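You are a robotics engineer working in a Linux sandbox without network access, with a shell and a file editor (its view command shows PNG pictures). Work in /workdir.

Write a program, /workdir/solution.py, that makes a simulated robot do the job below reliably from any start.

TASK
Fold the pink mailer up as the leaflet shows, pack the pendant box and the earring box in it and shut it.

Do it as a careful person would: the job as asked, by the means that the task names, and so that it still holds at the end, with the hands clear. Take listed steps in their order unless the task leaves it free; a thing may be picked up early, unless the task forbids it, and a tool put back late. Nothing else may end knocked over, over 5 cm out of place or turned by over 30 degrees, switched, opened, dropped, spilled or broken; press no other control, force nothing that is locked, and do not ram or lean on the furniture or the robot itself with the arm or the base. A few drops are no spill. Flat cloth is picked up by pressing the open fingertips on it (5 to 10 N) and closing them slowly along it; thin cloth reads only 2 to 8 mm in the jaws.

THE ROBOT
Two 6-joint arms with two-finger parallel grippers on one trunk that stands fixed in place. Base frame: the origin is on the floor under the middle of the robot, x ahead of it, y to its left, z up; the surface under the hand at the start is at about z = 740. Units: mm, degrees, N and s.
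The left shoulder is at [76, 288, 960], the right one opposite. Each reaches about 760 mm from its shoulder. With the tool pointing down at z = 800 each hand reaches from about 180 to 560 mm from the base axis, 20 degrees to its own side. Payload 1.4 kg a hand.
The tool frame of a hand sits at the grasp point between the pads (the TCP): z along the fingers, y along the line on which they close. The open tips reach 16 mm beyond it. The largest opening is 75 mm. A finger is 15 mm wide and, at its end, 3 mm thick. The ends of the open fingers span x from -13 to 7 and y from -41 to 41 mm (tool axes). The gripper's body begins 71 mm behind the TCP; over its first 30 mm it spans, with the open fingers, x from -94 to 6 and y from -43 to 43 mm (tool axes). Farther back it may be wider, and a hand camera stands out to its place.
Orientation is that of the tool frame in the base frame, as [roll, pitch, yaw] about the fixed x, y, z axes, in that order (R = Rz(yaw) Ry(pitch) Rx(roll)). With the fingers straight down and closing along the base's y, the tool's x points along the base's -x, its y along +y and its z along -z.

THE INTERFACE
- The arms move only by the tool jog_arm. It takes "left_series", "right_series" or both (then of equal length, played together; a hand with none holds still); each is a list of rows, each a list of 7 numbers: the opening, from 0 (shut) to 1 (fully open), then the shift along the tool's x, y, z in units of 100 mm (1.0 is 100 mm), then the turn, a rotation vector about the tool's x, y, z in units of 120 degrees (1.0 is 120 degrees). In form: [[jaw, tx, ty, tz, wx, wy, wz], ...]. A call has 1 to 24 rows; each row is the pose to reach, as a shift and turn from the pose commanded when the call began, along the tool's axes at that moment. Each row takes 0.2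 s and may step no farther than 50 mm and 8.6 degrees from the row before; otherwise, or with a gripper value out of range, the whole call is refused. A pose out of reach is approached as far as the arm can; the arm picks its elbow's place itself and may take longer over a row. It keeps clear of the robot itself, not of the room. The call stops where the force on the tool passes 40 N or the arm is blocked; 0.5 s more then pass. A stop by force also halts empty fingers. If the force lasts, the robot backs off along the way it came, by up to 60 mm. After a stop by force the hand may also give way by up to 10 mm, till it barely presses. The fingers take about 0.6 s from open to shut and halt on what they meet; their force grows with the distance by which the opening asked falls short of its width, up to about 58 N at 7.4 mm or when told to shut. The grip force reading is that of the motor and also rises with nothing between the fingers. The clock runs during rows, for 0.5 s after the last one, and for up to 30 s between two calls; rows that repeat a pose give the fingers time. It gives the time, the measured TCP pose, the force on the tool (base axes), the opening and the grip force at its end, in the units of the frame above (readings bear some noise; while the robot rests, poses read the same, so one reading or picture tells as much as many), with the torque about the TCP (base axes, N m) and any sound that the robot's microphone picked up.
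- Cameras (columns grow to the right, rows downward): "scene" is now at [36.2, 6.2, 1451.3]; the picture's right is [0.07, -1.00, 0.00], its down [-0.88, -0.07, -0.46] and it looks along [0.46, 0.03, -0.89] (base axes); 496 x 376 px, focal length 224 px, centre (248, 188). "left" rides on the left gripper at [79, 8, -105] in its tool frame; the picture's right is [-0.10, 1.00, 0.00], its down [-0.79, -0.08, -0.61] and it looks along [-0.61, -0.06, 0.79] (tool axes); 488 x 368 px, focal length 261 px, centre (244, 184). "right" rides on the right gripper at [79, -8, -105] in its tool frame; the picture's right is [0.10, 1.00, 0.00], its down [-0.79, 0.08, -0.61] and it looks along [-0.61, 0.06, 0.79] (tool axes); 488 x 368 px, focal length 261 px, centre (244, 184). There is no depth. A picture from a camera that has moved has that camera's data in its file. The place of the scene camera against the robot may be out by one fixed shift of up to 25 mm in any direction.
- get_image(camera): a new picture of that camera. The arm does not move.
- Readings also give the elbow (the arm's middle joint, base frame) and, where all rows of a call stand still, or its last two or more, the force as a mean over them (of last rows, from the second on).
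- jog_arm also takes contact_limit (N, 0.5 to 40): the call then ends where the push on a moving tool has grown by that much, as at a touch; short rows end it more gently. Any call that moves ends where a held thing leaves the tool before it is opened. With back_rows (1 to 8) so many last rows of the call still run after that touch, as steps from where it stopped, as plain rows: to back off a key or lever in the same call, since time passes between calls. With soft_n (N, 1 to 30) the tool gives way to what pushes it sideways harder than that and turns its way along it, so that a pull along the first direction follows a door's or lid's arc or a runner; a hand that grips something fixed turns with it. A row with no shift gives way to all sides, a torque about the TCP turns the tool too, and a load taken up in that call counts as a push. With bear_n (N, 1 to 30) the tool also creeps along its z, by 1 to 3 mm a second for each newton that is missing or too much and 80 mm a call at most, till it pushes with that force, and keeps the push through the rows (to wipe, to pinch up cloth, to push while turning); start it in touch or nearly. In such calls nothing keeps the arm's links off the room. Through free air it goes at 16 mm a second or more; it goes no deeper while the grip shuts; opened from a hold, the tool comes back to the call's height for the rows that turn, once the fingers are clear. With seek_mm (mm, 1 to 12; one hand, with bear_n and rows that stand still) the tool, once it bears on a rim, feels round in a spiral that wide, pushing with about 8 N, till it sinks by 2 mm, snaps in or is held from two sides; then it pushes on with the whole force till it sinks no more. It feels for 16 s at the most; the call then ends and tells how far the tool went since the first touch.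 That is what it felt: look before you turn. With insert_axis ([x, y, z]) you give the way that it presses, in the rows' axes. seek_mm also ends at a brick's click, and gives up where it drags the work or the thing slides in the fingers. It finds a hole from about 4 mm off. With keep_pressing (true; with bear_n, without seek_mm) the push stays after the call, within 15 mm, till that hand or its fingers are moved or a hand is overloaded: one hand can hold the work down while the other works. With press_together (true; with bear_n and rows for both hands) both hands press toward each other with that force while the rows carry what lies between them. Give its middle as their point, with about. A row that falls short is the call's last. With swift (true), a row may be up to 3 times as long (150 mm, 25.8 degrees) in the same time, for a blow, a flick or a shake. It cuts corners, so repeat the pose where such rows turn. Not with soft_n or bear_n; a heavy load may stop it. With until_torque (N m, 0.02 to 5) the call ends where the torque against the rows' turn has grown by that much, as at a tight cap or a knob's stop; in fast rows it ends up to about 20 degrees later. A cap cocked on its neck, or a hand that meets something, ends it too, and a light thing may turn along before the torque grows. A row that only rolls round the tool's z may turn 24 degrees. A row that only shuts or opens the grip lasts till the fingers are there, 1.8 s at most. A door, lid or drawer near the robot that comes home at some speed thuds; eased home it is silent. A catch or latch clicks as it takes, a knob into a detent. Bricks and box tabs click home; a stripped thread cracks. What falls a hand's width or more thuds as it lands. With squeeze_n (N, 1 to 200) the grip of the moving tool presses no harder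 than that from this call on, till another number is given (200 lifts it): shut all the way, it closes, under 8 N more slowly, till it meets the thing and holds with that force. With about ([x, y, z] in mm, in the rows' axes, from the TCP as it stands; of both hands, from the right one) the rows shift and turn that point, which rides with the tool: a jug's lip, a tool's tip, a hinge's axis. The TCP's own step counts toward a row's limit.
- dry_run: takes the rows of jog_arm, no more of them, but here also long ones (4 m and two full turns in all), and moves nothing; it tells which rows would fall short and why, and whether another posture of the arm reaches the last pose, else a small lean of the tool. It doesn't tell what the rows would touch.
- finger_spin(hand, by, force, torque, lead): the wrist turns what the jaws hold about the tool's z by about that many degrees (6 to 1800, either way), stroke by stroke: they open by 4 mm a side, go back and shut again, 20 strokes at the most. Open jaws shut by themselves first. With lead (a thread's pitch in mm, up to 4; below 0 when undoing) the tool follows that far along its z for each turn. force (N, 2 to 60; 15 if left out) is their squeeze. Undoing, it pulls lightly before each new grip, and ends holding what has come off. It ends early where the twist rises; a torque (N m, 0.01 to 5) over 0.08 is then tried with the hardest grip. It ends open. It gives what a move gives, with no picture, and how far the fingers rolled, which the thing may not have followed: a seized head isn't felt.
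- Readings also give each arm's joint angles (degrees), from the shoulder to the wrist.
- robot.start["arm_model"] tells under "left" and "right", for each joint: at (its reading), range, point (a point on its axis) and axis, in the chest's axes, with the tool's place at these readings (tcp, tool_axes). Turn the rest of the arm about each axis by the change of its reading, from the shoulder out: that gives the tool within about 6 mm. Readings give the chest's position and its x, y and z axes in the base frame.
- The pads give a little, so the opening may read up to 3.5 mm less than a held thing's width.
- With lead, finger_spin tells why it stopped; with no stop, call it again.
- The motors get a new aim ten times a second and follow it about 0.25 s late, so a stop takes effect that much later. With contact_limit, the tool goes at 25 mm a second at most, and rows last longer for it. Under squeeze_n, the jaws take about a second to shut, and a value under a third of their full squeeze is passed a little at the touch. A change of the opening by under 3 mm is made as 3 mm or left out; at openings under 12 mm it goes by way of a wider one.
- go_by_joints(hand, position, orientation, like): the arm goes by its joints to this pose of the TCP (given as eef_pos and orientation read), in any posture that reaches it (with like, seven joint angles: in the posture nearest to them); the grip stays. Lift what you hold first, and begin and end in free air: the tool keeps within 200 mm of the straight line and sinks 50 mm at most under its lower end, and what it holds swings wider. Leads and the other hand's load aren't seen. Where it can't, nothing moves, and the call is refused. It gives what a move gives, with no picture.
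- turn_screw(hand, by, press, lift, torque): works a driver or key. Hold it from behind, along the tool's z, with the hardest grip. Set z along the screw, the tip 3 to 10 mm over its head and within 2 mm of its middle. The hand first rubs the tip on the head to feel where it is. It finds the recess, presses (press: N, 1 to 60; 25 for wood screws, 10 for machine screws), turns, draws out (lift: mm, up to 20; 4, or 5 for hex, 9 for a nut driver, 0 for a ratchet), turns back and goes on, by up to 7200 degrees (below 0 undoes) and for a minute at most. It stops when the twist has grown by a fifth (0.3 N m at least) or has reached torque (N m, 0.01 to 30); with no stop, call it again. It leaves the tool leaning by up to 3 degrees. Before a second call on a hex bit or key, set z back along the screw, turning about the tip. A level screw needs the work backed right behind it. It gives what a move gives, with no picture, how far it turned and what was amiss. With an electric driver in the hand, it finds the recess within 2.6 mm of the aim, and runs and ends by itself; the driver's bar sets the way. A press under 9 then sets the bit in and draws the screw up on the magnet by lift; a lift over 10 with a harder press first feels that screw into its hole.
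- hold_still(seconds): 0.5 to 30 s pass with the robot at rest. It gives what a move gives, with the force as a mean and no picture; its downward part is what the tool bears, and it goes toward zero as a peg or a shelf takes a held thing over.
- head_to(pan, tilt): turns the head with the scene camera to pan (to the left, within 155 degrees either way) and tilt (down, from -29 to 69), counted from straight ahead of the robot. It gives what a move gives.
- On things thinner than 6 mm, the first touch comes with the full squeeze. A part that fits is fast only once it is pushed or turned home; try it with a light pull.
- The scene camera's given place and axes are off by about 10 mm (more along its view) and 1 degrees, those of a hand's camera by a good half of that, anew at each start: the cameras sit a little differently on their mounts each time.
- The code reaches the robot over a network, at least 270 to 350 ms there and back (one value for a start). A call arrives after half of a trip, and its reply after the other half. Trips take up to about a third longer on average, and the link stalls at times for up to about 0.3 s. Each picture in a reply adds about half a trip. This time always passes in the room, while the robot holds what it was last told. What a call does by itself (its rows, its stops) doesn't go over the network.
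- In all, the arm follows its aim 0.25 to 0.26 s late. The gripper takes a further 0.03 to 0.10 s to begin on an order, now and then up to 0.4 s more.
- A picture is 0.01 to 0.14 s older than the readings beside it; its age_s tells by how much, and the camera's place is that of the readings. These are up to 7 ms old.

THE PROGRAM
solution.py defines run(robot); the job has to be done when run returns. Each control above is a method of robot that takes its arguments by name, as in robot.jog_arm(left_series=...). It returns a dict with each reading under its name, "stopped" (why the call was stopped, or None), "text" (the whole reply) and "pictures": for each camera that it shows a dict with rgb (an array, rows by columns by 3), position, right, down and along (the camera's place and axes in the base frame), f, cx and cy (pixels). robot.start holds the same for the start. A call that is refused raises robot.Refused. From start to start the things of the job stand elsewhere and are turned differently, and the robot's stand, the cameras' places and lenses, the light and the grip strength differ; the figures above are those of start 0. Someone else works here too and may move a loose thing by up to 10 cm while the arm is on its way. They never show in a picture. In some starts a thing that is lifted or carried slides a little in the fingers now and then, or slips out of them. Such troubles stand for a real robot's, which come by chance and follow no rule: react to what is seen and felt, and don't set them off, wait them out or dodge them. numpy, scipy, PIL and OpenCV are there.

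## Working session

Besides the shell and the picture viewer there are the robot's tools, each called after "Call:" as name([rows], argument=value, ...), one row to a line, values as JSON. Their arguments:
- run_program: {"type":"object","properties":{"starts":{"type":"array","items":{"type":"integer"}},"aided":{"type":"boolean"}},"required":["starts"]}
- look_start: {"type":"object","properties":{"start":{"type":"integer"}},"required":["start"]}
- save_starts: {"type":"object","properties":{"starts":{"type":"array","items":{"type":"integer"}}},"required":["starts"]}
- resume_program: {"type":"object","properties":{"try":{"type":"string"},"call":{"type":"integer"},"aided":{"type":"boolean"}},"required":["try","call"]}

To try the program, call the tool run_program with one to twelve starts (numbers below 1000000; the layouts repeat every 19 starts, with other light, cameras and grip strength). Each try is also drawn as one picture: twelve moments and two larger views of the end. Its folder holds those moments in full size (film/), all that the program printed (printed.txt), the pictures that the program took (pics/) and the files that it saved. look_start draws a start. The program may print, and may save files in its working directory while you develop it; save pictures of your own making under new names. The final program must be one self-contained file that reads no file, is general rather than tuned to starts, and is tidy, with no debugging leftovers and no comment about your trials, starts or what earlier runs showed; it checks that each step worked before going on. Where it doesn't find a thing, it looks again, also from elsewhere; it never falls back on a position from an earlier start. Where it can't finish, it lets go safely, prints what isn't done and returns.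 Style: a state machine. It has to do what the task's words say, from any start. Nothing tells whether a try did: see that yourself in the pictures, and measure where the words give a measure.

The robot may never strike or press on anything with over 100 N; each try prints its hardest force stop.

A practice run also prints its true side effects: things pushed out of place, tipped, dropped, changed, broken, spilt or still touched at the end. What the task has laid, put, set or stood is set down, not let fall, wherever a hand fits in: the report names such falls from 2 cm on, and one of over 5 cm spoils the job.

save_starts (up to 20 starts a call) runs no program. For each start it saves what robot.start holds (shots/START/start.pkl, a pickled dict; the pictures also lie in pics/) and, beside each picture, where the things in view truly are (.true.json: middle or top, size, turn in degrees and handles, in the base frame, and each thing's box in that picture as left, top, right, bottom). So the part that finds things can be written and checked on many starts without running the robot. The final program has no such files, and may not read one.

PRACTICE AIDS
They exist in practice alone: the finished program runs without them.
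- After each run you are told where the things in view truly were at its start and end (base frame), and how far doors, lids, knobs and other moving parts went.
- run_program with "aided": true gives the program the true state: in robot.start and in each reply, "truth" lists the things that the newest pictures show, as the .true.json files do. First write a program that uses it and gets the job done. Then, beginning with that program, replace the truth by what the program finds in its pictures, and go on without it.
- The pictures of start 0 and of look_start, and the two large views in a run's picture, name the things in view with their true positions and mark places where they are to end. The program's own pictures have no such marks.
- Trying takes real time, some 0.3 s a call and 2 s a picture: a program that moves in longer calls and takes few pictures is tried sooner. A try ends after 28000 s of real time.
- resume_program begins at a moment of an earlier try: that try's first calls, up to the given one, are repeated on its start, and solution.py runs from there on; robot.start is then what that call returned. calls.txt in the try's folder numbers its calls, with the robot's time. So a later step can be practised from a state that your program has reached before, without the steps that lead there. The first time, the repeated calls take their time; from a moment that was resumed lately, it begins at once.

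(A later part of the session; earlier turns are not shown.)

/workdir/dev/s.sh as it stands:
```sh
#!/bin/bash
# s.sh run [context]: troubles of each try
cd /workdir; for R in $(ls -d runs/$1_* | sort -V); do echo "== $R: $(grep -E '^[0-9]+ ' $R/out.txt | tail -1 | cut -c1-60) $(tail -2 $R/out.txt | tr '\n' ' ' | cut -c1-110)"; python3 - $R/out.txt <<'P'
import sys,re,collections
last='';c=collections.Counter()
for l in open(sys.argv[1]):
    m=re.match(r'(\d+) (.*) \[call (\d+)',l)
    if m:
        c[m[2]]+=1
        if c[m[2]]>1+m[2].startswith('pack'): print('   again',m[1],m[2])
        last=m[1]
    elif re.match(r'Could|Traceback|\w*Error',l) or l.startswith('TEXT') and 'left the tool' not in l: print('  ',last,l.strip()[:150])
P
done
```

Call:
run_program(starts=[22,25,33,34,35,36,37,38,39,40], aided=true)

```text
start 22: the program ran to its end; ended at 1493 s after 614 calls; force stops 0; side effects: none; picture: runs/129_start22/film.png
truly, at the start (base frame, mm): pink mailer middle [364.0, 71.0, 741.0], turned -100.0 degrees; pendant box middle [474.0, -262.0, 757.0], turned -111.0 degrees; pink mailer inside top [368.0, 70.0, 743.0], turned -100.0 degrees; earring box middle [376.0, -224.0, 757.0], turned -111.0 degrees; pink mailer right inner wall middle [331.0, -116.0, 741.0], turned to 0.0 degrees (shut 90.0, open 0.0); order board middle [428.0, -244.0, 744.0], turned -111.0 degrees; pink mailer right wall top middle [337.0, -82.0, 741.0], turned to 0.0 degrees (shut 90.0, open 0.0); pink mailer right outer wall middle [343.0, -48.0, 741.0], turned to -0.0 degrees (shut 90.0, open 0.0); pink mailer right back ear middle [428.0, -51.0, 741.0], turned to 0.0 degrees (shut 90.0, open 0.0); pink mailer right front ear middle [262.0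, -22.0, 741.0], turned to -0.0 degrees (shut 90.0, open 0.0); pink mailer right lid wing middle [514.0, -57.0, 741.0], turned to 0.0 degrees (shut 90.0, open 0.0); pink mailer left inner wall middle [396.0, 257.0, 741.0], turned to 0.0 degrees (shut 90.0, open 0.0); pink mailer back wall middle [448.0, 56.0, 741.0], turned to -0.0 degrees (shut 90.0, open 0.0); pink mailer left wall top middle [390.0, 223.0, 741.0], turned to 0.0 degrees (shut 90.0, open 0.0); pink mailer front wall middle [280.0, 85.0, 741.0], turned to 0.0 degrees (shut 90.0, open 0.0); pink mailer left front ear middle [300.0, 192.0, 741.0], turned to -0.0 degrees (shut 90.0, open 0.0)
truly, at the end (base frame, mm): pink mailer left wall top middle [420.0, 198.0, 805.0], turned to 83.4 degrees (shut 90.0, open 0.0); order board middle [428.0, -244.0, 744.0], turned -111.0 degrees; pink mailer left outer wall middle [420.0, 202.0, 773.0], turned to 89.6 degrees (shut 90.0, open 0.0); pink mailer left inner wall middle [420.0, 195.0, 774.0], turned to 95.9 degrees (shut 90.0, open 0.0); pink mailer left lid wing middle [421.0, 188.0, 779.0], turned to 95.6 degrees (shut 90.0, open 0.0); pink mailer lid middle [422.0, 113.0, 802.0], turned to 91.3 degrees (shut 90.0, open 0.0); pink mailer front wall middle [367.0, 112.0, 773.0], turned to 89.4 degrees (shut 90.0, open 0.0); pink mailer tuck flap middle [370.0, 112.0, 772.0], turned to 88.3 degrees (shut 90.0, open 0.0); pink mailer back wall middle [475.0, 114.0, 773.0], turned to 91.0 degrees (shut 90.0, open 0.0); pink mailer right wall top middle [423.0, 28.0, 805.0], turned to 85.7 degrees (shut 90.0, open 0.0); pink mailer right inner wall middle [423.0, 32.0, 774.0], turned to 93.6 degrees (shut 90.0, open 0.0); pink mailer right outer wall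 middle [423.0, 25.0, 773.0], turned to 89.6 degrees (shut 90.0, open 0.0)
truly, parts that move: pink mailer right inner wall turns from 90 (shut) to 0 (open) degrees: 0 at the start, 0 to 110.9 on the way, 93.6 at the end; pink mailer right wall top turns from 90 (shut) to 0 (open) degrees: 0 at the start, -0.7 to 98.7 on the way, 85.7 at the end; pink mailer right outer wall turns from 90 (shut) to 0 (open) degrees: -0 at the start, -0.9 to 90.4 on the way, 89.6 at the end; pink mailer right back ear turns from 90 (shut) to 0 (open) degrees: 0 at the start, -78.4 to 154.6 on the way, 89.5 at the end; pink mailer right front ear turns from 90 (shut) to 0 (open) degrees: -0 at the start, -0 to 165.6 on the way, 89.5 at the end; pink mailer right lid wing turns from 90 (shut) to 0 (open) degrees: 0 at the start, -1.4 to 172 on the way, 94.7 at the end; pink mailer left inner wall turns from 90 (shut) to 0 (open) degrees: 0 at the start, -0.1 to 107.6 on the way, 95.9 at the end; pink mailer back wall turns from 90 (shut) to 0 (open) degrees: -0 at the start, -0.1 to 162.5 on the way, 91 at the end

start 25: the program ran to its end; ended at 1899 s after 738 calls; force stops 0; side effects: none; picture: runs/129_start25/film.png
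truly, at the start (base frame, mm): pink mailer middle [495.0, 218.0, 741.0], turned -101.0 degrees; pendant box middle [577.0, -188.0, 757.0], turned 157.0 degrees; pink mailer inside top [498.0, 217.0, 743.0], turned -101.0 degrees; earring box middle [618.0, -91.0, 757.0], turned 157.0 degrees; pink mailer left front ear middle [432.0, 340.0, 741.0], turned to -0.0 degrees (shut 90.0, open 0.0); pink mailer left inner wall middle [529.0, 404.0, 741.0], turned to 0.0 degrees (shut 90.0, open 0.0); pink mailer front wall middle [411.0, 234.0, 741.0], turned to 0.0 degrees (shut 90.0, open 0.0); pink mailer left wall top middle [523.0, 370.0, 741.0], turned to 0.0 degrees (shut 90.0, open 0.0); pink mailer left outer wall middle [517.0, 336.0, 741.0], turned to -0.0 degrees (shut 90.0, open 0.0)
truly, at the end (base frame, mm): pink mailer left wall top middle [442.0, 209.0, 805.0], turned to 83.7 degrees (shut 90.0, open 0.0); pink mailer left outer wall middle [442.0, 213.0, 773.0], turned to 89.6 degrees (shut 90.0, open 0.0); pink mailer left inner wall middle [442.0, 206.0, 774.0], turned to 95.6 degrees (shut 90.0, open 0.0); pink mailer left lid wing middle [443.0, 199.0, 779.0], turned to 96.3 degrees (shut 90.0, open 0.0); pink mailer front wall middle [384.0, 126.0, 773.0], turned to 89.3 degrees (shut 90.0, open 0.0); pink mailer lid middle [439.0, 124.0, 802.0], turned to 91.4 degrees (shut 90.0, open 0.0); pink mailer right wall top middle [436.0, 39.0, 805.0], turned to 88.9 degrees (shut 90.0, open 0.0); pink mailer right inner wall middle [436.0, 43.0, 774.0], turned to 90.9 degrees (shut 90.0, open 0.0); pink mailer right outer wall middle [436.0, 36.0, 773.0], turned to 89.6 degrees (shut 90.0, open 0.0); order board middle [597.0, -142.0, 744.0],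 turned 157.0 degrees
truly, parts that move: pink mailer left front ear turns from 90 (shut) to 0 (open) degrees: -0 at the start, -1.7 to 166.6 on the way, 89.5 at the end; pink mailer left inner wall turns from 90 (shut) to 0 (open) degrees: 0 at the start, -0.1 to 109.2 on the way, 95.6 at the end; pink mailer front wall turns from 90 (shut) to 0 (open) degrees: 0 at the start, -0.1 to 89.8 on the way, 89.3 at the end; pink mailer left wall top turns from 90 (shut) to 0 (open) degrees: 0 at the start, -0.1 to 98.7 on the way, 83.7 at the end; pink mailer left outer wall turns from 90 (shut) to 0 (open) degrees: -0 at the start, -0 to 90.4 on the way, 89.6 at the end; pink mailer left back ear turns from 90 (shut) to 0 (open) degrees: 0 at the start, -78.2 to 172 on the way, 89.5 at the end; pink mailer right front ear turns from 90 (shut) to 0 (open) degrees: -0 at the start, -0 to 163.5 on the way, 89.5 at the end; pink mailer back wall turns from 90 (shut) to 0 (open) degrees: -0 at the start, -0.1 to 162.4 on the way, 91 at the end

start 33: the program ran to its end; ended at 156 s after 34 calls; force stops 0; side effects: none; picture: runs/129_start33/film.png
truly, at the start (base frame, mm): pink mailer middle [287.0, 137.0, 741.0], turned -75.0 degrees; pendant box middle [486.0, -256.0, 757.0], turned -97.0 degrees; pink mailer inside top [291.0, 138.0, 743.0], turned -75.0 degrees; earring box middle [382.0, -243.0, 757.0], turned -97.0 degrees; pink mailer back wall middle [370.0, 160.0, 741.0], turned to -0.0 degrees (shut 90.0, open 0.0); order board middle [437.0, -250.0, 744.0], turned -97.0 degrees; pink mailer right outer wall middle [318.0, 22.0, 741.0], turned to -0.0 degrees (shut 90.0, open 0.0); pink mailer front wall middle [205.0, 115.0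, 741.0], turned to 0.0 degrees (shut 90.0, open 0.0); pink mailer right back ear middle [396.0, 54.0, 741.0], turned to 0.0 degrees (shut 90.0, open 0.0); pink mailer left outer wall middle [256.0, 253.0, 741.0], turned to -0.0 degrees (shut 90.0, open 0.0); pink mailer right front ear middle [234.0, 11.0, 741.0], turned to -0.0 degrees (shut 90.0, open 0.0); pink mailer right wall top middle [327.0, -12.0, 741.0], turned to 0.0 degrees (shut 90.0, open 0.0); pink mailer left back ear middle [340.0, 264.0, 741.0], turned to 0.0 degrees (shut 90.0, open 0.0); pink mailer right inner wall middle [336.0, -45.0, 741.0], turned to 0.0 degrees (shut 90.0, open 0.0); pink mailer lid middle [451.0, 182.0, 741.0], turned to -0.0 degrees (shut 90.0, open 0.0); pink mailer left front ear middle [177.0, 221.0, 741.0], turned to -0.0 degrees (shut 90.0, open 0.0)
truly, at the end (base frame, mm): pink mailer middle [287.0, 137.0, 741.0], turned -75.0 degrees; pendant box middle [486.0, -256.0, 757.0], turned -97.0 degrees; pink mailer inside top [291.0, 138.0, 743.0], turned -75.0 degrees; earring box middle [382.0, -243.0, 757.0], turned -97.0 degrees; pink mailer left inner wall middle [238.0, 320.0, 741.0], turned to 0.0 degrees (shut 90.0, open 0.0); pink mailer left wall top middle [247.0, 287.0, 741.0], turned to 0.0 degrees (shut 90.0, open 0.0); pink mailer left back ear middle [340.0, 264.0, 741.0], turned to 0.0 degrees (shut 90.0, open 0.0); pink mailer left lid wing middle [425.0, 278.0, 741.0], turned to 0.0 degrees (shut 90.0, open 0.0); pink mailer left outer wall middle [256.0, 253.0, 741.0], turned to -0.0 degrees (shut 90.0, open 0.0); order board middle [437.0, -250.0, 744.0], turned -97.0 degrees; pink mailer left front ear middle [177.0, 221.0, 741.0], turned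 to -0.0 degrees (shut 90.0, open 0.0); pink mailer back wall middle [370.0, 160.0, 741.0], turned to -0.0 degrees (shut 90.0, open 0.0); pink mailer lid middle [451.0, 182.0, 741.0], turned to -0.0 degrees (shut 90.0, open 0.0); pink mailer tuck flap middle [528.0, 202.0, 741.0], turned to -0.0 degrees (shut 90.0, open 0.0); pink mailer front wall middle [205.0, 115.0, 741.0], turned to 0.0 degrees (shut 90.0, open 0.0); pink mailer right lid wing middle [477.0, 85.0, 741.0], turned to 0.0 degrees (shut 90.0, open 0.0)
truly, parts that move: pink mailer back wall turns from 90 (shut) to 0 (open) degrees: -0 at the start, -0 to -0 on the way, -0 at the end; pink mailer right outer wall turns from 90 (shut) to 0 (open) degrees: -0 at the start, -0 to -0 on the way, -0 at the end; pink mailer front wall turns from 90 (shut) to 0 (open) degrees: 0 at the start, 0 to 0 on the way, 0 at the end; pink mailer right back ear turns from 90 (shut) to 0 (open) degrees: 0 at the start, 0 to 0 on the way, 0 at the end; pink mailer left outer wall turns from 90 (shut) to 0 (open) degrees: -0 at the start, -0 to -0 on the way, -0 at the end; pink mailer right front ear turns from 90 (shut) to 0 (open) degrees: -0 at the start, -0 to -0 on the way, -0 at the end; pink mailer right wall top turns from 90 (shut) to 0 (open) degrees: 0 at the start, 0 to 0 on the way, 0 at the end; pink mailer left back ear turns from 90 (shut) to 0 (open) degrees: 0 at the start, 0 to 0 on the way, 0 at the end

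start 34: the program ran to its end; ended at 1507 s after 600 calls; force stops 0; side effects: none; picture: runs/129_start34/film.png
truly, at the start (base frame, mm): pink mailer middle [313.0, 165.0, 741.0], turned -103.0 degrees; pendant box middle [444.0, -218.0, 757.0], turned -135.0 degrees; pink mailer inside top [316.0, 164.0, 743.0], turned -103.0 degrees; earring box middle [369.0, -144.0, 757.0], turned -135.0 degrees; pink mailer back wall middle [396.0, 145.0, 741.0], turned to -0.0 degrees (shut 90.0, open 0.0); pink mailer left back ear middle [420.0, 251.0, 741.0], turned to 0.0 degrees (shut 90.0, open 0.0); pink mailer left outer wall middle [341.0, 281.0, 741.0], turned to -0.0 degrees (shut 90.0, open 0.0); pink mailer right back ear middle [369.0, 39.0, 741.0], turned to 0.0 degrees (shut 90.0, open 0.0); pink mailer lid middle [477.0, 125.0, 741.0], turned to -0.0 degrees (shut 90.0, open 0.0); pink mailer front wall middle [230.0, 184.0, 741.0], turned to 0.0 degrees (shut 90.0, open 0.0); pink mailer right outer wall middle [285.0, 48.0, 741.0], turned to -0.0 degrees (shut 90.0, open 0.0); pink mailer left wall top middle [349.0, 315.0, 741.0], turned to 0.0 degrees (shut 90.0, open 0.0); pink mailer left lid wing middle [501.0, 223.0, 741.0], turned to 0.0 degrees (shut 90.0, open 0.0); pink mailer left front ear middle [256.0, 290.0, 741.0], turned to -0.0 degrees (shut 90.0, open 0.0); pink mailer right lid wing middle [454.0, 28.0, 741.0], turned to 0.0 degrees (shut 90.0, open 0.0); pink mailer right wall top middle [277.0, 14.0, 741.0], turned to 0.0 degrees (shut 90.0, open 0.0)
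truly, at the end (base frame, mm): pink mailer left wall top middle [419.0, 196.0, 805.0], turned to 82.8 degrees (shut 90.0, open 0.0); pink mailer left front ear middle [389.0, 195.0, 772.0], turned to 89.5 degrees (shut 90.0, open 0.0); pink mailer left outer wall middle [419.0, 199.0, 773.0], turned to 89.6 degrees (shut 90.0, open 0.0); pink mailer left inner wall middle [419.0, 192.0, 774.0], turned to 96.5 degrees (shut 90.0, open 0.0); pink mailer left lid wing middle [421.0, 186.0, 779.0], turned to 95.8 degrees (shut 90.0, open 0.0); order board middle [408.0, -183.0, 744.0], turned -135.0 degrees; pink mailer lid middle [422.0, 111.0, 802.0], turned to 91.2 degrees (shut 90.0, open 0.0); pink mailer front wall middle [368.0, 109.0, 773.0], turned to 89.4 degrees (shut 90.0, open 0.0); pink mailer tuck flap middle [371.0, 109.0, 772.0], turned to 88.4 degrees (shut 90.0, open 0.0); pink mailer back wall middle [475.0, 113.0, 773.0], turned to 91.0 degrees (shut 90.0, open 0.0); pink mailer right wall top middle [425.0, 26.0, 805.0], turned to 85.1 degrees (shut 90.0, open 0.0); pink mailer right inner wall middle [424.0, 30.0, 774.0], turned to 94.3 degrees (shut 90.0, open 0.0); pink mailer right outer wall middle [425.0, 23.0, 773.0], turned to 89.6 degrees (shut 90.0, open 0.0)
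truly, parts that move: pink mailer back wall turns from 90 (shut) to 0 (open) degrees: -0 at the start, -0.1 to 162.6 on the way, 91 at the end; pink mailer left back ear turns from 90 (shut) to 0 (open) degrees: 0 at the start, -78.6 to 168.1 on the way, 89.5 at the end; pink mailer left outer wall turns from 90 (shut) to 0 (open) degrees: -0 at the start, -0 to 90.4 on the way, 89.6 at the end; pink mailer right back ear turns from 90 (shut) to 0 (open) degrees: 0 at the start, -78.6 to 161.1 on the way, 89.5 at the end; pink mailer lid turns from 90 (shut) to 0 (open) degrees: -0 at the start, -22 to 91.4 on the way, 91.2 at the end; pink mailer front wall turns from 90 (shut) to 0 (open) degrees: 0 at the start, 0 to 89.8 on the way, 89.4 at the end; pink mailer right outer wall turns from 90 (shut) to 0 (open) degrees: -0 at the start, -0.7 to 90.4 on the way, 89.6 at the end; pink mailer left wall top turns from 90 (shut) to 0 (open) degrees: 0 at the start, -0.1 to 99.3 on the way, 82.8 at the end

start 35: the program ran to its end; ended at 1570 s after 625 calls; force stops 0; side effects: none; picture: runs/129_start35/film.png
truly, at the start (base frame, mm): pink mailer middle [289.0, 53.0, 741.0], turned -71.0 degrees; pendant box middle [388.0, -245.0, 757.0], turned 135.0 degrees; pink mailer inside top [293.0, 55.0, 743.0], turned -71.0 degrees; earring box middle [462.0, -171.0, 757.0], turned 135.0 degrees; pink mailer right inner wall middle [351.0, -125.0, 741.0], turned to 0.0 degrees (shut 90.0, open 0.0); order board middle [423.0, -210.0, 744.0], turned 135.0 degrees; pink mailer right wall top middle [340.0, -93.0, 741.0], turned to 0.0 degrees (shut 90.0, open 0.0); pink mailer right outer wall middle [329.0, -60.0, 741.0], turned to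 -0.0 degrees (shut 90.0, open 0.0); pink mailer front wall middle [209.0, 25.0, 741.0], turned to 0.0 degrees (shut 90.0, open 0.0); pink mailer right front ear middle [246.0, -77.0, 741.0], turned to -0.0 degrees (shut 90.0, open 0.0); pink mailer back wall middle [370.0, 81.0, 741.0], turned to -0.0 degrees (shut 90.0, open 0.0); pink mailer left front ear middle [174.0, 128.0, 741.0], turned to -0.0 degrees (shut 90.0, open 0.0); pink mailer left outer wall middle [250.0, 167.0, 741.0], turned to -0.0 degrees (shut 90.0, open 0.0); pink mailer right back ear middle [405.0, -22.0, 741.0], turned to 0.0 degrees (shut 90.0, open 0.0); pink mailer left back ear middle [333.0, 184.0, 741.0], turned to 0.0 degrees (shut 90.0, open 0.0); pink mailer left wall top middle [239.0, 200.0, 741.0], turned to 0.0 degrees (shut 90.0, open 0.0)
truly, at the end (base frame, mm): pink mailer left wall top middle [414.0, 203.0, 805.0], turned to 82.5 degrees (shut 90.0, open 0.0); pink mailer left outer wall middle [414.0, 206.0, 773.0], turned to 89.6 degrees (shut 90.0, open 0.0); pink mailer left inner wall middle [414.0, 199.0, 774.0], turned to 96.8 degrees (shut 90.0, open 0.0); pink mailer left lid wing middle [416.0, 193.0, 779.0], turned to 93.1 degrees (shut 90.0, open 0.0); order board middle [423.0, -210.0, 744.0], turned 135.0 degrees; pink mailer lid middle [419.0, 118.0, 802.0], turned to 91.3 degrees (shut 90.0, open 0.0); pink mailer front wall middle [364.0, 115.0, 773.0], turned to 89.4 degrees (shut 90.0, open 0.0); pink mailer tuck flap middle [367.0, 115.0, 772.0], turned to 88.3 degrees (shut 90.0, open 0.0); pink mailer back wall middle [472.0, 120.0, 773.0], turned to 91.0 degrees (shut 90.0, open 0.0); pink mailer right wall top middle [422.0, 32.0, 805.0],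 turned to 85.6 degrees (shut 90.0, open 0.0); pink mailer right inner wall middle [422.0, 36.0, 774.0], turned to 93.7 degrees (shut 90.0, open 0.0); pink mailer right outer wall middle [423.0, 29.0, 773.0], turned to 89.6 degrees (shut 90.0, open 0.0)
truly, parts that move: pink mailer right inner wall turns from 90 (shut) to 0 (open) degrees: 0 at the start, 0 to 106.6 on the way, 93.7 at the end; pink mailer right wall top turns from 90 (shut) to 0 (open) degrees: 0 at the start, -0.7 to 98.7 on the way, 85.6 at the end; pink mailer right outer wall turns from 90 (shut) to 0 (open) degrees: -0 at the start, -0.7 to 90.4 on the way, 89.6 at the end; pink mailer front wall turns from 90 (shut) to 0 (open) degrees: 0 at the start, 0 to 89.7 on the way, 89.4 at the end; pink mailer right front ear turns from 90 (shut) to 0 (open) degrees: -0 at the start, -0 to 166 on the way, 89.5 at the end; pink mailer back wall turns from 90 (shut) to 0 (open) degrees: -0 at the start, -0.1 to 162.5 on the way, 91 at the end; pink mailer left front ear turns from 90 (shut) to 0 (open) degrees: -0 at the start, -1.5 to 167.2 on the way, 89.5 at the end; pink mailer left outer wall turns from 90 (shut) to 0 (open) degrees: -0 at the start, -0 to 90.4 on the way, 89.6 at the end

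start 36: the program ran to its end; ended at 1458 s after 603 calls; force stops 0; side effects: none; picture: runs/129_start36/film.png
truly, at the start (base frame, mm): pink mailer middle [356.0, 166.0, 741.0], turned -114.0 degrees; pendant box middle [406.0, -163.0, 757.0], turned -72.0 degrees; pink mailer inside top [360.0, 165.0, 743.0], turned -114.0 degrees; earring box middle [306.0, -195.0, 757.0], turned -72.0 degrees; pink mailer right outer wall middle [306.0, 57.0, 741.0], turned to -0.0 degrees (shut 90.0, open 0.0); pink mailer right front ear middle [234.0, 102.0, 741.0], turned to -0.0 degrees (shut 90.0, open 0.0); pink mailer front wall middle [278.0, 201.0, 741.0], turned to 0.0 degrees (shut 90.0, open 0.0); pink mailer right wall top middle [292.0, 25.0, 741.0], turned to 0.0 degrees (shut 90.0, open 0.0); pink mailer right back ear middle [388.0, 32.0, 741.0], turned to 0.0 degrees (shut 90.0, open 0.0); pink mailer right inner wall middle [278.0, -6.0, 741.0], turned to 0.0 degrees (shut 90.0, open 0.0); pink mailer back wall middle [434.0, 131.0, 741.0], turned to -0.0 degrees (shut 90.0, open 0.0); pink mailer left front ear middle [324.0, 300.0, 741.0], turned to -0.0 degrees (shut 90.0, open 0.0); pink mailer left outer wall middle [405.0, 275.0, 741.0], turned to -0.0 degrees (shut 90.0, open 0.0); pink mailer left back ear middle [477.0, 230.0, 741.0], turned to 0.0 degrees (shut 90.0, open 0.0); pink mailer right lid wing middle [469.0, 5.0, 741.0], turned to 0.0 degrees (shut 90.0, open 0.0); pink mailer lid middle [510.0, 96.0, 741.0], turned to -0.0 degrees (shut 90.0, open 0.0)
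truly, at the end (base frame, mm): pink mailer left wall top middle [408.0, 216.0, 805.0], turned to 83.6 degrees (shut 90.0, open 0.0); pink mailer left outer wall middle [408.0, 219.0, 773.0], turned to 89.6 degrees (shut 90.0, open 0.0); pink mailer left inner wall middle [408.0, 212.0, 774.0], turned to 95.7 degrees (shut 90.0, open 0.0); pink mailer left lid wing middle [410.0, 206.0, 779.0], turned to 94.0 degrees (shut 90.0, open 0.0); order board middle [358.0, -178.0, 744.0], turned -72.0 degrees; pink mailer lid middle [414.0, 131.0, 802.0], turned to 91.3 degrees (shut 90.0, open 0.0); pink mailer front wall middle [360.0, 127.0, 773.0], turned to 89.4 degrees (shut 90.0, open 0.0); pink mailer tuck flap middle [363.0, 127.0, 772.0], turned to 88.3 degrees (shut 90.0, open 0.0); pink mailer back wall middle [467.0, 134.0, 773.0], turned to 91.0 degrees (shut 90.0, open 0.0); pink mailer right wall top middle [420.0, 46.0, 805.0], turned to 85.2 degrees (shut 90.0, open 0.0); pink mailer right inner wall middle [419.0, 49.0, 774.0], turned to 94.1 degrees (shut 90.0, open 0.0); pink mailer right outer wall middle [420.0, 42.0, 773.0], turned to 89.6 degrees (shut 90.0, open 0.0)
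truly, parts that move: pink mailer right outer wall turns from 90 (shut) to 0 (open) degrees: -0 at the start, -0.2 to 90.4 on the way, 89.6 at the end; pink mailer right front ear turns from 90 (shut) to 0 (open) degrees: -0 at the start, -0 to 165.3 on the way, 89.5 at the end; pink mailer front wall turns from 90 (shut) to 0 (open) degrees: 0 at the start, 0 to 90 on the way, 89.4 at the end; pink mailer right wall top turns from 90 (shut) to 0 (open) degrees: 0 at the start, -0.6 to 98.6 on the way, 85.2 at the end; pink mailer right back ear turns from 90 (shut) to 0 (open) degrees: 0 at the start, -78.5 to 155.9 on the way, 89.5 at the end; pink mailer right inner wall turns from 90 (shut) to 0 (open) degrees: 0 at the start, 0 to 110.2 on the way, 94.1 at the end; pink mailer back wall turns from 90 (shut) to 0 (open) degrees: -0 at the start, -0.1 to 162.6 on the way, 91 at the end; pink mailer left front ear turns from 90 (shut) to 0 (open) degrees: -0 at the start, -1.5 to 166.9 on the way, 89.5 at the end

start 37: the program ran to its end; ended at 1525 s after 611 calls; force stops 0; side effects: none; picture: runs/129_start37/film.png
truly, at the start (base frame, mm): pink mailer middle [346.0, 238.0, 741.0], turned -70.0 degrees; pendant box middle [419.0, -124.0, 757.0], turned -19.0 degrees; pink mailer inside top [350.0, 239.0, 743.0], turned -70.0 degrees; earring box middle [385.0, -223.0, 757.0], turned -19.0 degrees; pink mailer front wall middle [266.0, 209.0, 741.0], turned to 0.0 degrees (shut 90.0, open 0.0); pink mailer right front ear middle [304.0, 107.0, 741.0], turned to -0.0 degrees (shut 90.0, open 0.0); pink mailer left front ear middle [230.0, 312.0, 741.0], turned to -0.0 degrees (shut 90.0, open 0.0); pink mailer right outer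 wall middle [387.0, 125.0, 741.0], turned to -0.0 degrees (shut 90.0, open 0.0); pink mailer left outer wall middle [306.0, 351.0, 741.0], turned to -0.0 degrees (shut 90.0, open 0.0); pink mailer right wall top middle [398.0, 92.0, 741.0], turned to 0.0 degrees (shut 90.0, open 0.0); pink mailer back wall middle [427.0, 267.0, 741.0], turned to -0.0 degrees (shut 90.0, open 0.0); pink mailer left wall top middle [294.0, 384.0, 741.0], turned to 0.0 degrees (shut 90.0, open 0.0); pink mailer right back ear middle [462.0, 164.0, 741.0], turned to 0.0 degrees (shut 90.0, open 0.0); pink mailer right inner wall middle [410.0, 60.0, 741.0], turned to 0.0 degrees (shut 90.0, open 0.0); pink mailer left back ear middle [389.0, 368.0, 741.0], turned to 0.0 degrees (shut 90.0, open 0.0); pink mailer left inner wall middle [283.0, 416.0, 741.0], turned to 0.0 degrees (shut 90.0, open 0.0)
truly, at the end (base frame, mm): pink mailer left wall top middle [430.0, 191.0, 805.0], turned to 82.6 degrees (shut 90.0, open 0.0); pink mailer left outer wall middle [430.0, 194.0, 773.0], turned to 89.6 degrees (shut 90.0, open 0.0); pink mailer left inner wall middle [430.0, 187.0, 774.0], turned to 96.7 degrees (shut 90.0, open 0.0); pink mailer left lid wing middle [431.0, 180.0, 779.0], turned to 95.6 degrees (shut 90.0, open 0.0); order board middle [403.0, -171.0, 744.0], turned -19.0 degrees; pink mailer lid middle [433.0, 105.0, 802.0], turned to 91.4 degrees (shut 90.0, open 0.0); pink mailer front wall middle [378.0, 104.0, 773.0], turned to 89.4 degrees (shut 90.0, open 0.0); pink mailer tuck flap middle [381.0, 104.0, 772.0], turned to 88.2 degrees (shut 90.0, open 0.0); pink mailer back wall middle [486.0, 107.0, 773.0], turned to 91.0 degrees (shut 90.0, open 0.0); pink mailer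 right wall top middle [435.0, 20.0, 805.0], turned to 88.1 degrees (shut 90.0, open 0.0); pink mailer right inner wall middle [435.0, 24.0, 774.0], turned to 91.2 degrees (shut 90.0, open 0.0); pink mailer right outer wall middle [435.0, 17.0, 773.0], turned to 89.6 degrees (shut 90.0, open 0.0)
truly, parts that move: pink mailer front wall turns from 90 (shut) to 0 (open) degrees: 0 at the start, 0 to 89.8 on the way, 89.4 at the end; pink mailer right front ear turns from 90 (shut) to 0 (open) degrees: -0 at the start, -0 to 162.5 on the way, 89.5 at the end; pink mailer left front ear turns from 90 (shut) to 0 (open) degrees: -0 at the start, -1.5 to 168.6 on the way, 89.5 at the end; pink mailer right outer wall turns from 90 (shut) to 0 (open) degrees: -0 at the start, -0.8 to 90.4 on the way, 89.6 at the end; pink mailer left outer wall turns from 90 (shut) to 0 (open) degrees: -0 at the start, -0 to 90.4 on the way, 89.6 at the end; pink mailer right wall top turns from 90 (shut) to 0 (open) degrees: 0 at the start, -0.6 to 98.8 on the way, 88.1 at the end; pink mailer back wall turns from 90 (shut) to 0 (open) degrees: -0 at the start, -0.1 to 162.6 on the way, 91 at the end; pink mailer left wall top turns from 90 (shut) to 0 (open) degrees: 0 at the start, 0 to 99.1 on the way, 82.6 at the end

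start 38: the program ran to its end; ended at 1491 s after 604 calls; force stops 0; side effects: none; picture: runs/129_start38/film.png
truly, at the start (base frame, mm): pink mailer middle [287.0, 135.0, 741.0], turned -109.0 degrees; pendant box middle [367.0, -197.0, 757.0], turned 11.0 degrees; pink mailer inside top [291.0, 134.0, 743.0], turned -109.0 degrees; earring box middle [387.0, -300.0, 757.0], turned 11.0 degrees; pink mailer back wall middle [368.0, 107.0, 741.0], turned to -0.0 degrees (shut 90.0, open 0.0); pink mailer right back ear middle [332.0, 5.0, 741.0], turned to 0.0 degrees (shut 90.0, open 0.0); pink mailer right outer wall middle [248.0, 21.0, 741.0], turned to -0.0 degrees (shut 90.0, open 0.0); pink mailer lid middle [448.0, 80.0, 741.0], turned to -0.0 degrees (shut 90.0, open 0.0); pink mailer front wall middle [207.0, 162.0, 741.0], turned to 0.0 degrees (shut 90.0, open 0.0); pink mailer right wall top middle [237.0, -12.0, 741.0], turned to 0.0 degrees (shut 90.0, open 0.0); pink mailer left back ear middle [402.0, 210.0, 741.0], turned to 0.0 degrees (shut 90.0, open 0.0); pink mailer right lid wing middle [415.0, -15.0, 741.0], turned to 0.0 degrees (shut 90.0, open 0.0); pink mailer left outer wall middle [326.0, 248.0, 741.0], turned to -0.0 degrees (shut 90.0, open 0.0); pink mailer right front ear middle [172.0, 59.0, 741.0], turned to -0.0 degrees (shut 90.0, open 0.0); pink mailer right inner wall middle [226.0, -44.0, 741.0], turned to 0.0 degrees (shut 90.0, open 0.0); pink mailer left lid wing middle [480.0, 174.0, 741.0], turned to 0.0 degrees (shut 90.0, open 0.0)
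truly, at the end (base frame, mm): order board middle [377.0, -246.0, 744.0], turned 11.0 degrees; pink mailer left wall top middle [422.0, 197.0, 805.0], turned to 83.0 degrees (shut 90.0, open 0.0); pink mailer left outer wall middle [422.0, 200.0, 773.0], turned to 89.6 degrees (shut 90.0, open 0.0); pink mailer left inner wall middle [422.0, 193.0, 774.0], turned to 96.3 degrees (shut 90.0, open 0.0); pink mailer left lid wing middle [424.0, 187.0, 779.0], turned to 95.2 degrees (shut 90.0, open 0.0); pink mailer lid middle [425.0, 112.0, 802.0], turned to 91.3 degrees (shut 90.0, open 0.0); pink mailer front wall middle [370.0, 111.0, 773.0], turned to 89.4 degrees (shut 90.0, open 0.0); pink mailer tuck flap middle [373.0, 111.0, 772.0], turned to 88.3 degrees (shut 90.0, open 0.0); pink mailer back wall middle [478.0, 113.0, 773.0], turned to 91.0 degrees (shut 90.0, open 0.0); pink mailer right wall top middle [427.0, 27.0, 804.0], turned to 93.0 degrees (shut 90.0, open 0.0); pink mailer right inner wall middle [426.0, 31.0, 773.0], turned to 86.3 degrees (shut 90.0, open 0.0); pink mailer right outer wall middle [427.0, 23.0, 773.0], turned to 89.6 degrees (shut 90.0, open 0.0)
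truly, parts that move: pink mailer back wall turns from 90 (shut) to 0 (open) degrees: -0 at the start, -0.1 to 162.4 on the way, 91 at the end; pink mailer right back ear turns from 90 (shut) to 0 (open) degrees: 0 at the start, -78 to 157.2 on the way, 89.5 at the end; pink mailer right outer wall turns from 90 (shut) to 0 (open) degrees: -0 at the start, -0.9 to 90.4 on the way, 89.6 at the end; pink mailer lid turns from 90 (shut) to 0 (open) degrees: -0 at the start, -22.1 to 91.5 on the way, 91.3 at the end; pink mailer front wall turns from 90 (shut) to 0 (open) degrees: 0 at the start, 0 to 89.8 on the way, 89.4 at the end; pink mailer right wall top turns from 90 (shut) to 0 (open) degrees: 0 at the start, -0.7 to 98.9 on the way, 93 at the end; pink mailer left back ear turns from 90 (shut) to 0 (open) degrees: 0 at the start, -78 to 171 on the way, 89.5 at the end; pink mailer right lid wing turns from 90 (shut) to 0 (open) degrees: 0 at the start, -1.4 to 172 on the way, 95.2 at the end

start 39: the program ran to its end; ended at 1201 s after 466 calls; force stops 0; side effects: order pendant is still touched; picture: runs/129_start39/film.png
truly, at the start (base frame, mm): pink mailer middle [397.0, 191.0, 741.0], turned -118.0 degrees; pendant box middle [495.0, -201.0, 757.0], turned 164.0 degrees; pink mailer inside top [400.0, 189.0, 743.0], turned -118.0 degrees; earring box middle [525.0, -101.0, 757.0], turned 164.0 degrees; pink mailer right front ear middle [271.0, 135.0, 741.0], turned to -0.0 degrees (shut 90.0, open 0.0); pink mailer front wall middle [322.0, 232.0, 741.0], turned to 0.0 degrees (shut 90.0, open 0.0); pink mailer right outer wall middle [340.0, 86.0, 741.0], turned to -0.0 degrees (shut 90.0, open 0.0); pink mailer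 right wall top middle [323.0, 55.0, 741.0], turned to 0.0 degrees (shut 90.0, open 0.0); pink mailer right inner wall middle [307.0, 25.0, 741.0], turned to 0.0 degrees (shut 90.0, open 0.0); pink mailer left front ear middle [375.0, 327.0, 741.0], turned to -0.0 degrees (shut 90.0, open 0.0); pink mailer right back ear middle [419.0, 56.0, 741.0], turned to 0.0 degrees (shut 90.0, open 0.0); pink mailer back wall middle [472.0, 151.0, 741.0], turned to -0.0 degrees (shut 90.0, open 0.0); pink mailer left outer wall middle [454.0, 297.0, 741.0], turned to -0.0 degrees (shut 90.0, open 0.0); pink mailer left wall top middle [470.0, 328.0, 741.0], turned to 0.0 degrees (shut 90.0, open 0.0); pink mailer left back ear middle [523.0, 247.0, 741.0], turned to 0.0 degrees (shut 90.0, open 0.0); pink mailer right lid wing middle [499.0, 23.0, 741.0], turned to 0.0 degrees (shut 90.0, open 0.0)
truly, at the end (base frame, mm): pink mailer middle [438.0, 111.0, 741.0], turned -91.0 degrees; pendant box middle [415.0, -28.0, 944.0], turned 92.0 degrees; pink mailer inside top [442.0, 111.0, 743.0], turned -91.0 degrees; earring box middle [524.0, -101.0, 757.0], turned 164.0 degrees; pink mailer right lid wing middle [492.0, 11.0, 857.0], turned to -0.1 degrees (shut 90.0, open 0.0); pink mailer right wall top middle [437.0, 26.0, 805.0], turned to 85.3 degrees (shut 90.0, open 0.0); pink mailer tuck flap middle [494.0, 111.0, 937.0], turned to 0.1 degrees (shut 90.0, open 0.0); pink mailer right outer wall middle [437.0, 23.0, 773.0], turned to 89.6 degrees (shut 90.0, open 0.0); pink mailer right inner wall middle [437.0, 30.0, 774.0], turned to 94.0 degrees (shut 90.0, open 0.0); pink mailer lid middle [493.0, 111.0, 857.0], turned to -0.1 degrees (shut 90.0, open 0.0); pink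 mailer front wall middle [384.0, 112.0, 773.0], turned to 89.5 degrees (shut 90.0, open 0.0); pink mailer back wall middle [492.0, 111.0, 773.0], turned to 89.5 degrees (shut 90.0, open 0.0); order board middle [509.0, -154.0, 744.0], turned 164.0 degrees; pink mailer left lid wing middle [496.0, 211.0, 857.0], turned to -3.3 degrees (shut 90.0, open 0.0); pink mailer left wall top middle [439.0, 197.0, 805.0], turned to 82.0 degrees (shut 90.0, open 0.0); pink mailer left front ear middle [409.0, 197.0, 772.0], turned to 89.5 degrees (shut 90.0, open 0.0)
truly, parts that move: pink mailer right front ear turns from 90 (shut) to 0 (open) degrees: -0 at the start, -0 to 164.2 on the way, 89.5 at the end; pink mailer front wall turns from 90 (shut) to 0 (open) degrees: 0 at the start, 0 to 90.1 on the way, 89.5 at the end; pink mailer right outer wall turns from 90 (shut) to 0 (open) degrees: -0 at the start, -0.8 to 90.4 on the way, 89.6 at the end; pink mailer right wall top turns from 90 (shut) to 0 (open) degrees: 0 at the start, -0.7 to 98.3 on the way, 85.3 at the end; pink mailer right inner wall turns from 90 (shut) to 0 (open) degrees: 0 at the start, 0 to 109.9 on the way, 94 at the end; pink mailer left front ear turns from 90 (shut) to 0 (open) degrees: -0 at the start, -1.5 to 166.3 on the way, 89.5 at the end; pink mailer right back ear turns from 90 (shut) to 0 (open) degrees: 0 at the start, -78.5 to 158.4 on the way, 89.5 at the end; pink mailer back wall turns from 90 (shut) to 0 (open) degrees: -0 at the start, -0.1 to 162.6 on the way, 89.5 at the end

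start 40: the program ran to its end; ended at 1234 s after 495 calls; force stops 0; side effects: order earrings is still touched; picture: runs/129_start40/film.png
truly, at the start (base frame, mm): pink mailer middle [387.0, 190.0, 741.0], turned -100.0 degrees; pendant box middle [508.0, -114.0, 757.0], turned -38.0 degrees; pink mailer inside top [391.0, 190.0, 743.0], turned -100.0 degrees; earring box middle [443.0, -197.0, 757.0], turned -38.0 degrees; pink mailer front wall middle [303.0, 204.0, 741.0], turned to 0.0 degrees (shut 90.0, open 0.0); pink mailer right front ear middle [286.0, 97.0, 741.0], turned to -0.0 degrees (shut 90.0, open 0.0); pink mailer right outer wall middle [367.0, 72.0, 741.0], turned to -0.0 degrees (shut 90.0, open 0.0); pink mailer right wall top middle [361.0, 37.0, 741.0], turned to 0.0 degrees (shut 90.0, open 0.0); pink mailer left front ear middle [322.0, 311.0, 741.0], turned to -0.0 degrees (shut 90.0, open 0.0); pink mailer right inner wall middle [355.0, 4.0, 741.0], turned to 0.0 degrees (shut 90.0, open 0.0); pink mailer back wall middle [471.0, 176.0, 741.0], turned to -0.0 degrees (shut 90.0, open 0.0); pink mailer right back ear middle [452.0, 69.0, 741.0], turned to 0.0 degrees (shut 90.0, open 0.0); pink mailer left outer wall middle [407.0, 308.0, 741.0], turned to -0.0 degrees (shut 90.0, open 0.0); pink mailer left wall top middle [413.0, 343.0, 741.0], turned to 0.0 degrees (shut 90.0, open 0.0); pink mailer left back ear middle [488.0, 283.0, 741.0], turned to 0.0 degrees (shut 90.0, open 0.0); pink mailer left inner wall middle [418.0, 377.0, 741.0], turned to 0.0 degrees (shut 90.0, open 0.0)
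truly, at the end (base frame, mm): pink mailer middle [415.0, 114.0, 741.0], turned -90.0 degrees; pendant box middle [425.0, 139.0, 752.0], turned -90.0 degrees; pink mailer inside top [419.0, 114.0, 743.0], turned -90.0 degrees; earring box middle [336.0, 114.0, 896.0], turned 26.0 degrees; pink mailer front wall middle [360.0, 115.0, 773.0], turned to 89.4 degrees (shut 90.0, open 0.0); pink mailer tuck flap middle [471.0, 114.0, 937.0], turned to 0.2 degrees (shut 90.0, open 0.0); pink mailer lid middle [470.0, 114.0, 857.0], turned to -0.2 degrees (shut 90.0, open 0.0); pink mailer left wall top middle [415.0, 199.0, 805.0], turned to 82.0 degrees (shut 90.0, open 0.0); pink mailer right wall top middle [414.0, 29.0, 805.0], turned to 85.0 degrees (shut 90.0, open 0.0); pink mailer right front ear middle [384.0, 29.0, 772.0], turned to 89.5 degrees (shut 90.0, open 0.0); pink mailer left inner wall middle [415.0, 196.0, 774.0], turned to 97.3 degrees (shut 90.0, open 0.0); pink mailer right inner wall middle [414.0, 33.0, 774.0], turned to 94.3 degrees (shut 90.0, open 0.0); pink mailer right lid wing middle [469.0, 14.0, 857.0], turned to -0.2 degrees (shut 90.0, open 0.0); pink mailer left lid wing middle [472.0, 214.0, 857.0], turned to -2.5 degrees (shut 90.0, open 0.0); pink mailer left outer wall middle [415.0, 203.0, 773.0], turned to 89.6 degrees (shut 90.0, open 0.0); pink mailer right outer wall middle [414.0, 26.0, 773.0], turned to 89.6 degrees (shut 90.0, open 0.0)
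truly, parts that move: pink mailer front wall turns from 90 (shut) to 0 (open) degrees: 0 at the start, 0 to 90.5 on the way, 89.4 at the end; pink mailer right front ear turns from 90 (shut) to 0 (open) degrees: -0 at the start, -0 to 165.2 on the way, 89.5 at the end; pink mailer right outer wall turns from 90 (shut) to 0 (open) degrees: -0 at the start, -0.8 to 90.4 on the way, 89.6 at the end; pink mailer right wall top turns from 90 (shut) to 0 (open) degrees: 0 at the start, -0.7 to 98.8 on the way, 85 at the end; pink mailer left front ear turns from 90 (shut) to 0 (open) degrees: -0 at the start, -1.5 to 167.4 on the way, 89.5 at the end; pink mailer right inner wall turns from 90 (shut) to 0 (open) degrees: 0 at the start, -0.1 to 109.6 on the way, 94.3 at the end; pink mailer back wall turns from 90 (shut) to 0 (open) degrees: -0 at the start, -0.1 to 162.7 on the way, 89.3 at the end; pink mailer right back ear turns from 90 (shut) to 0 (open) degrees: 0 at the start, -78.8 to 156.4 on the way, 89.5 at the end
```

```bash
cd /workdir; dev/s.sh 128
```

```text
ls: cannot access 'runs/128_*': No such file or directory
```

```bash
cd /workdir; dev/s.sh 129 | cut -c1-200; for s in 39 40; do echo == $s; tail -22 runs/129_start$s/out.txt | cut -c1-170; done
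```

```text
== runs/129_start22: 39 stand clear [call 613 t 1488 cpu 112] The mailer is folded, packed and shut. END cpu 112 wall 971 calls 614 
== runs/129_start25: 46 stand clear [call 737 t 1893 cpu 157] The mailer is folded, packed and shut. END cpu 157 wall 1243 calls 738 
   5 Could not see how the mailer stands: the mailer does not look as expected.
   5 Could not see how the mailer stands: the mailer does not look as expected.
   again 6 move the mailer to work on the back wall
   again 7 move the mailer to work on the back wall
   again 8 push the back wall up
   17 Could not set the back wall upright: the right hand cannot reach its aim.
   again 39 hold the left wall
   again 40 fold the tuck flap
   again 41 hold the right rim
== runs/129_start33: 5 survey the table [call 34 t 155 cpu 121] STOPPED END cpu 120 wall 280 calls 34 
   1 Could not survey the table: the mailer is nowhere in sight.
   again 2 survey the table
   2 Could not survey the table: the mailer is nowhere in sight.
   again 3 survey the table
   3 Could not survey the table: the mailer is nowhere in sight.
   again 4 survey the table
   4 Could not survey the table: the mailer is nowhere in sight.
   again 5 survey the table
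== runs/129_start34: 38 stand clear [call 599 t 1502 cpu 113] The mailer is folded, packed and shut. END cpu 113 wall 983 calls 600 
== runs/129_start35: 41 stand clear [call 624 t 1565 cpu 113] The mailer is folded, packed and shut. END cpu 112 wall 1015 calls 625 
   again 23 hold the right wall
== runs/129_start36: 39 stand clear [call 602 t 1453 cpu 112] The mailer is folded, packed and shut. END cpu 112 wall 971 calls 603 
== runs/129_start37: 39 stand clear [call 610 t 1520 cpu 114] The mailer is folded, packed and shut. END cpu 113 wall 994 calls 611 
   again 4 hook the left lid wing
== runs/129_start38: 39 stand clear [call 603 t 1486 cpu 112] The mailer is folded, packed and shut. END cpu 111 wall 981 calls 604 
== runs/129_start39: 31 put the pendant box in [call 466 t 1200 cpu 103] STOPPED END cpu 102 wall 811 calls 466 
   25 Could not put the pendant box in: the mailer is not where it was.
   again 26 put the pendant box in
   26 Could not put the pendant box in: the mailer is not where it was.
   again 28 move the mailer to work on the lid
   again 29 put the pendant box in
   29 Could not put the pendant box in: the mailer is not where it was.
   again 30 put the pendant box in
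   30 Could not put the pendant box in: the right hand cannot reach its aim.
   again 31 put the pendant box in
== runs/129_start40: 32 put the earring box in [call 495 t 1233 cpu 98] STOPPED END cpu 98 wall 809 calls 495 
   28 Could not put the earring box in: the mailer is not where it was.
   28 Could not see how the mailer stands: the mailer does not look as expected.
   again 29 put the earring box in
   29 Could not put the earring box in: the mailer is not where it was.
   again 30 put the earring box in
   30 Could not put the earring box in: the mailer is not where it was.
   again 31 put the earring box in
   31 Could not put the earring box in: the mailer is not where it was.
   again 32 put the earring box in
== 39
Could not put the pendant box in: the mailer is not where it was.
relocate 0.039/6 at [428. 113. 2.] off [-18.9 -8. 10.9]
look 0.000/56 at [447. 121. -7.] off [0.1 0.4 1.5] L=-3 lw=-4
27 hold the left wall [call 434 t 1127 cpu 99]
plan l cost [2] lean 30 to 180 cam -180
grip l 8.6
28 move the mailer to work on the lid [call 442 t 1145 cpu 99]
look 0.000/50 at [420. 113. 1.] off [0.1 2.7 0.5] L=-2 lw=-4
29 put the pendant box in [call 447 t 1156 cpu 100]
glance 0.060/48 at [420. 113. 1.] off [-14.9 2.8 0.6]
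!! ['put_box', 'glance', 'glance']
Could not put the pendant box in: the mailer is not where it was.
relocate 0.011/54 at [420. 113. 1.] off [-12. 3. 1.7]
look 0.000/43 0.000/36 at [431. 112. -1.] off [-1. 2. -0.2] lw=-5
30 put the pendant box in [call 461 t 1192 cpu 102]
!! ['put_box', 'travel', 'swing']
Could not put the pendant box in: the right hand cannot reach its aim.
relocate 0.000/53 at [431. 112. -1.] off [-1. 2. -0.2]
look 0.000/37 0.000/45 at [432. 111. -1.] off [-0. 1.4 -0.3] lw=-5
31 put the pendant box in [call 466 t 1200 cpu 103]
STOPPED
END cpu 102 wall 811 calls 466
== 40
look 0.034/45 0.000/34 at [421. 114. -0.] off [2.1 0.5 -0.3] tf=29(0) lw=-3
29 put the earring box in [call 472 t 1189 cpu 95]
glance 0.052/33 at [421. 114. -0.] off [2.1 0.6 -0.4]
!! ['put_box', 'glance', 'glance']
Could not put the earring box in: the mailer is not where it was.
relocate 0.000/12 at [421. 114. -0.] off [2.1 0.6 -0.4]
look 0.001/55 at [419. 116. -1.] off [0.3 1.9 -0.9] L=-8(-0) tf=29(0) lw=-3
30 put the earring box in [call 479 t 1202 cpu 96]
glance 0.069/32 at [419. 116. -1.] off [0.3 2. -0.9]
!! ['put_box', 'glance', 'glance']
Could not put the earring box in: the mailer is not where it was.
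relocate 0.007/46 at [419. 116. -1.] off [0.3 1.8 -0.9]
look 0.011/39 0.016/46 at [418. 113. -0.] off [-1. -0.2 -0.2] L=-10(-0) tf=29(0) lw=-3
31 put the earring box in [call 489 t 1224 cpu 98]
glance 0.057/33 at [418. 113. -0.] off [-1. -0.2 -0.2]
!! ['put_box', 'glance', 'glance']
Could not put the earring box in: the mailer is not where it was.
relocate 0.000/13 at [418. 113. -0.] off [-1. -0.2 -0.2]
look 0.001/54 at [418. 115. -1.] off [-0.9 0.9 -0.7] L=-9(-0) tf=29(0) lw=-3
32 put the earring box in [call 495 t 1233 cpu 98]
STOPPED
END cpu 98 wall 809 calls 495
```

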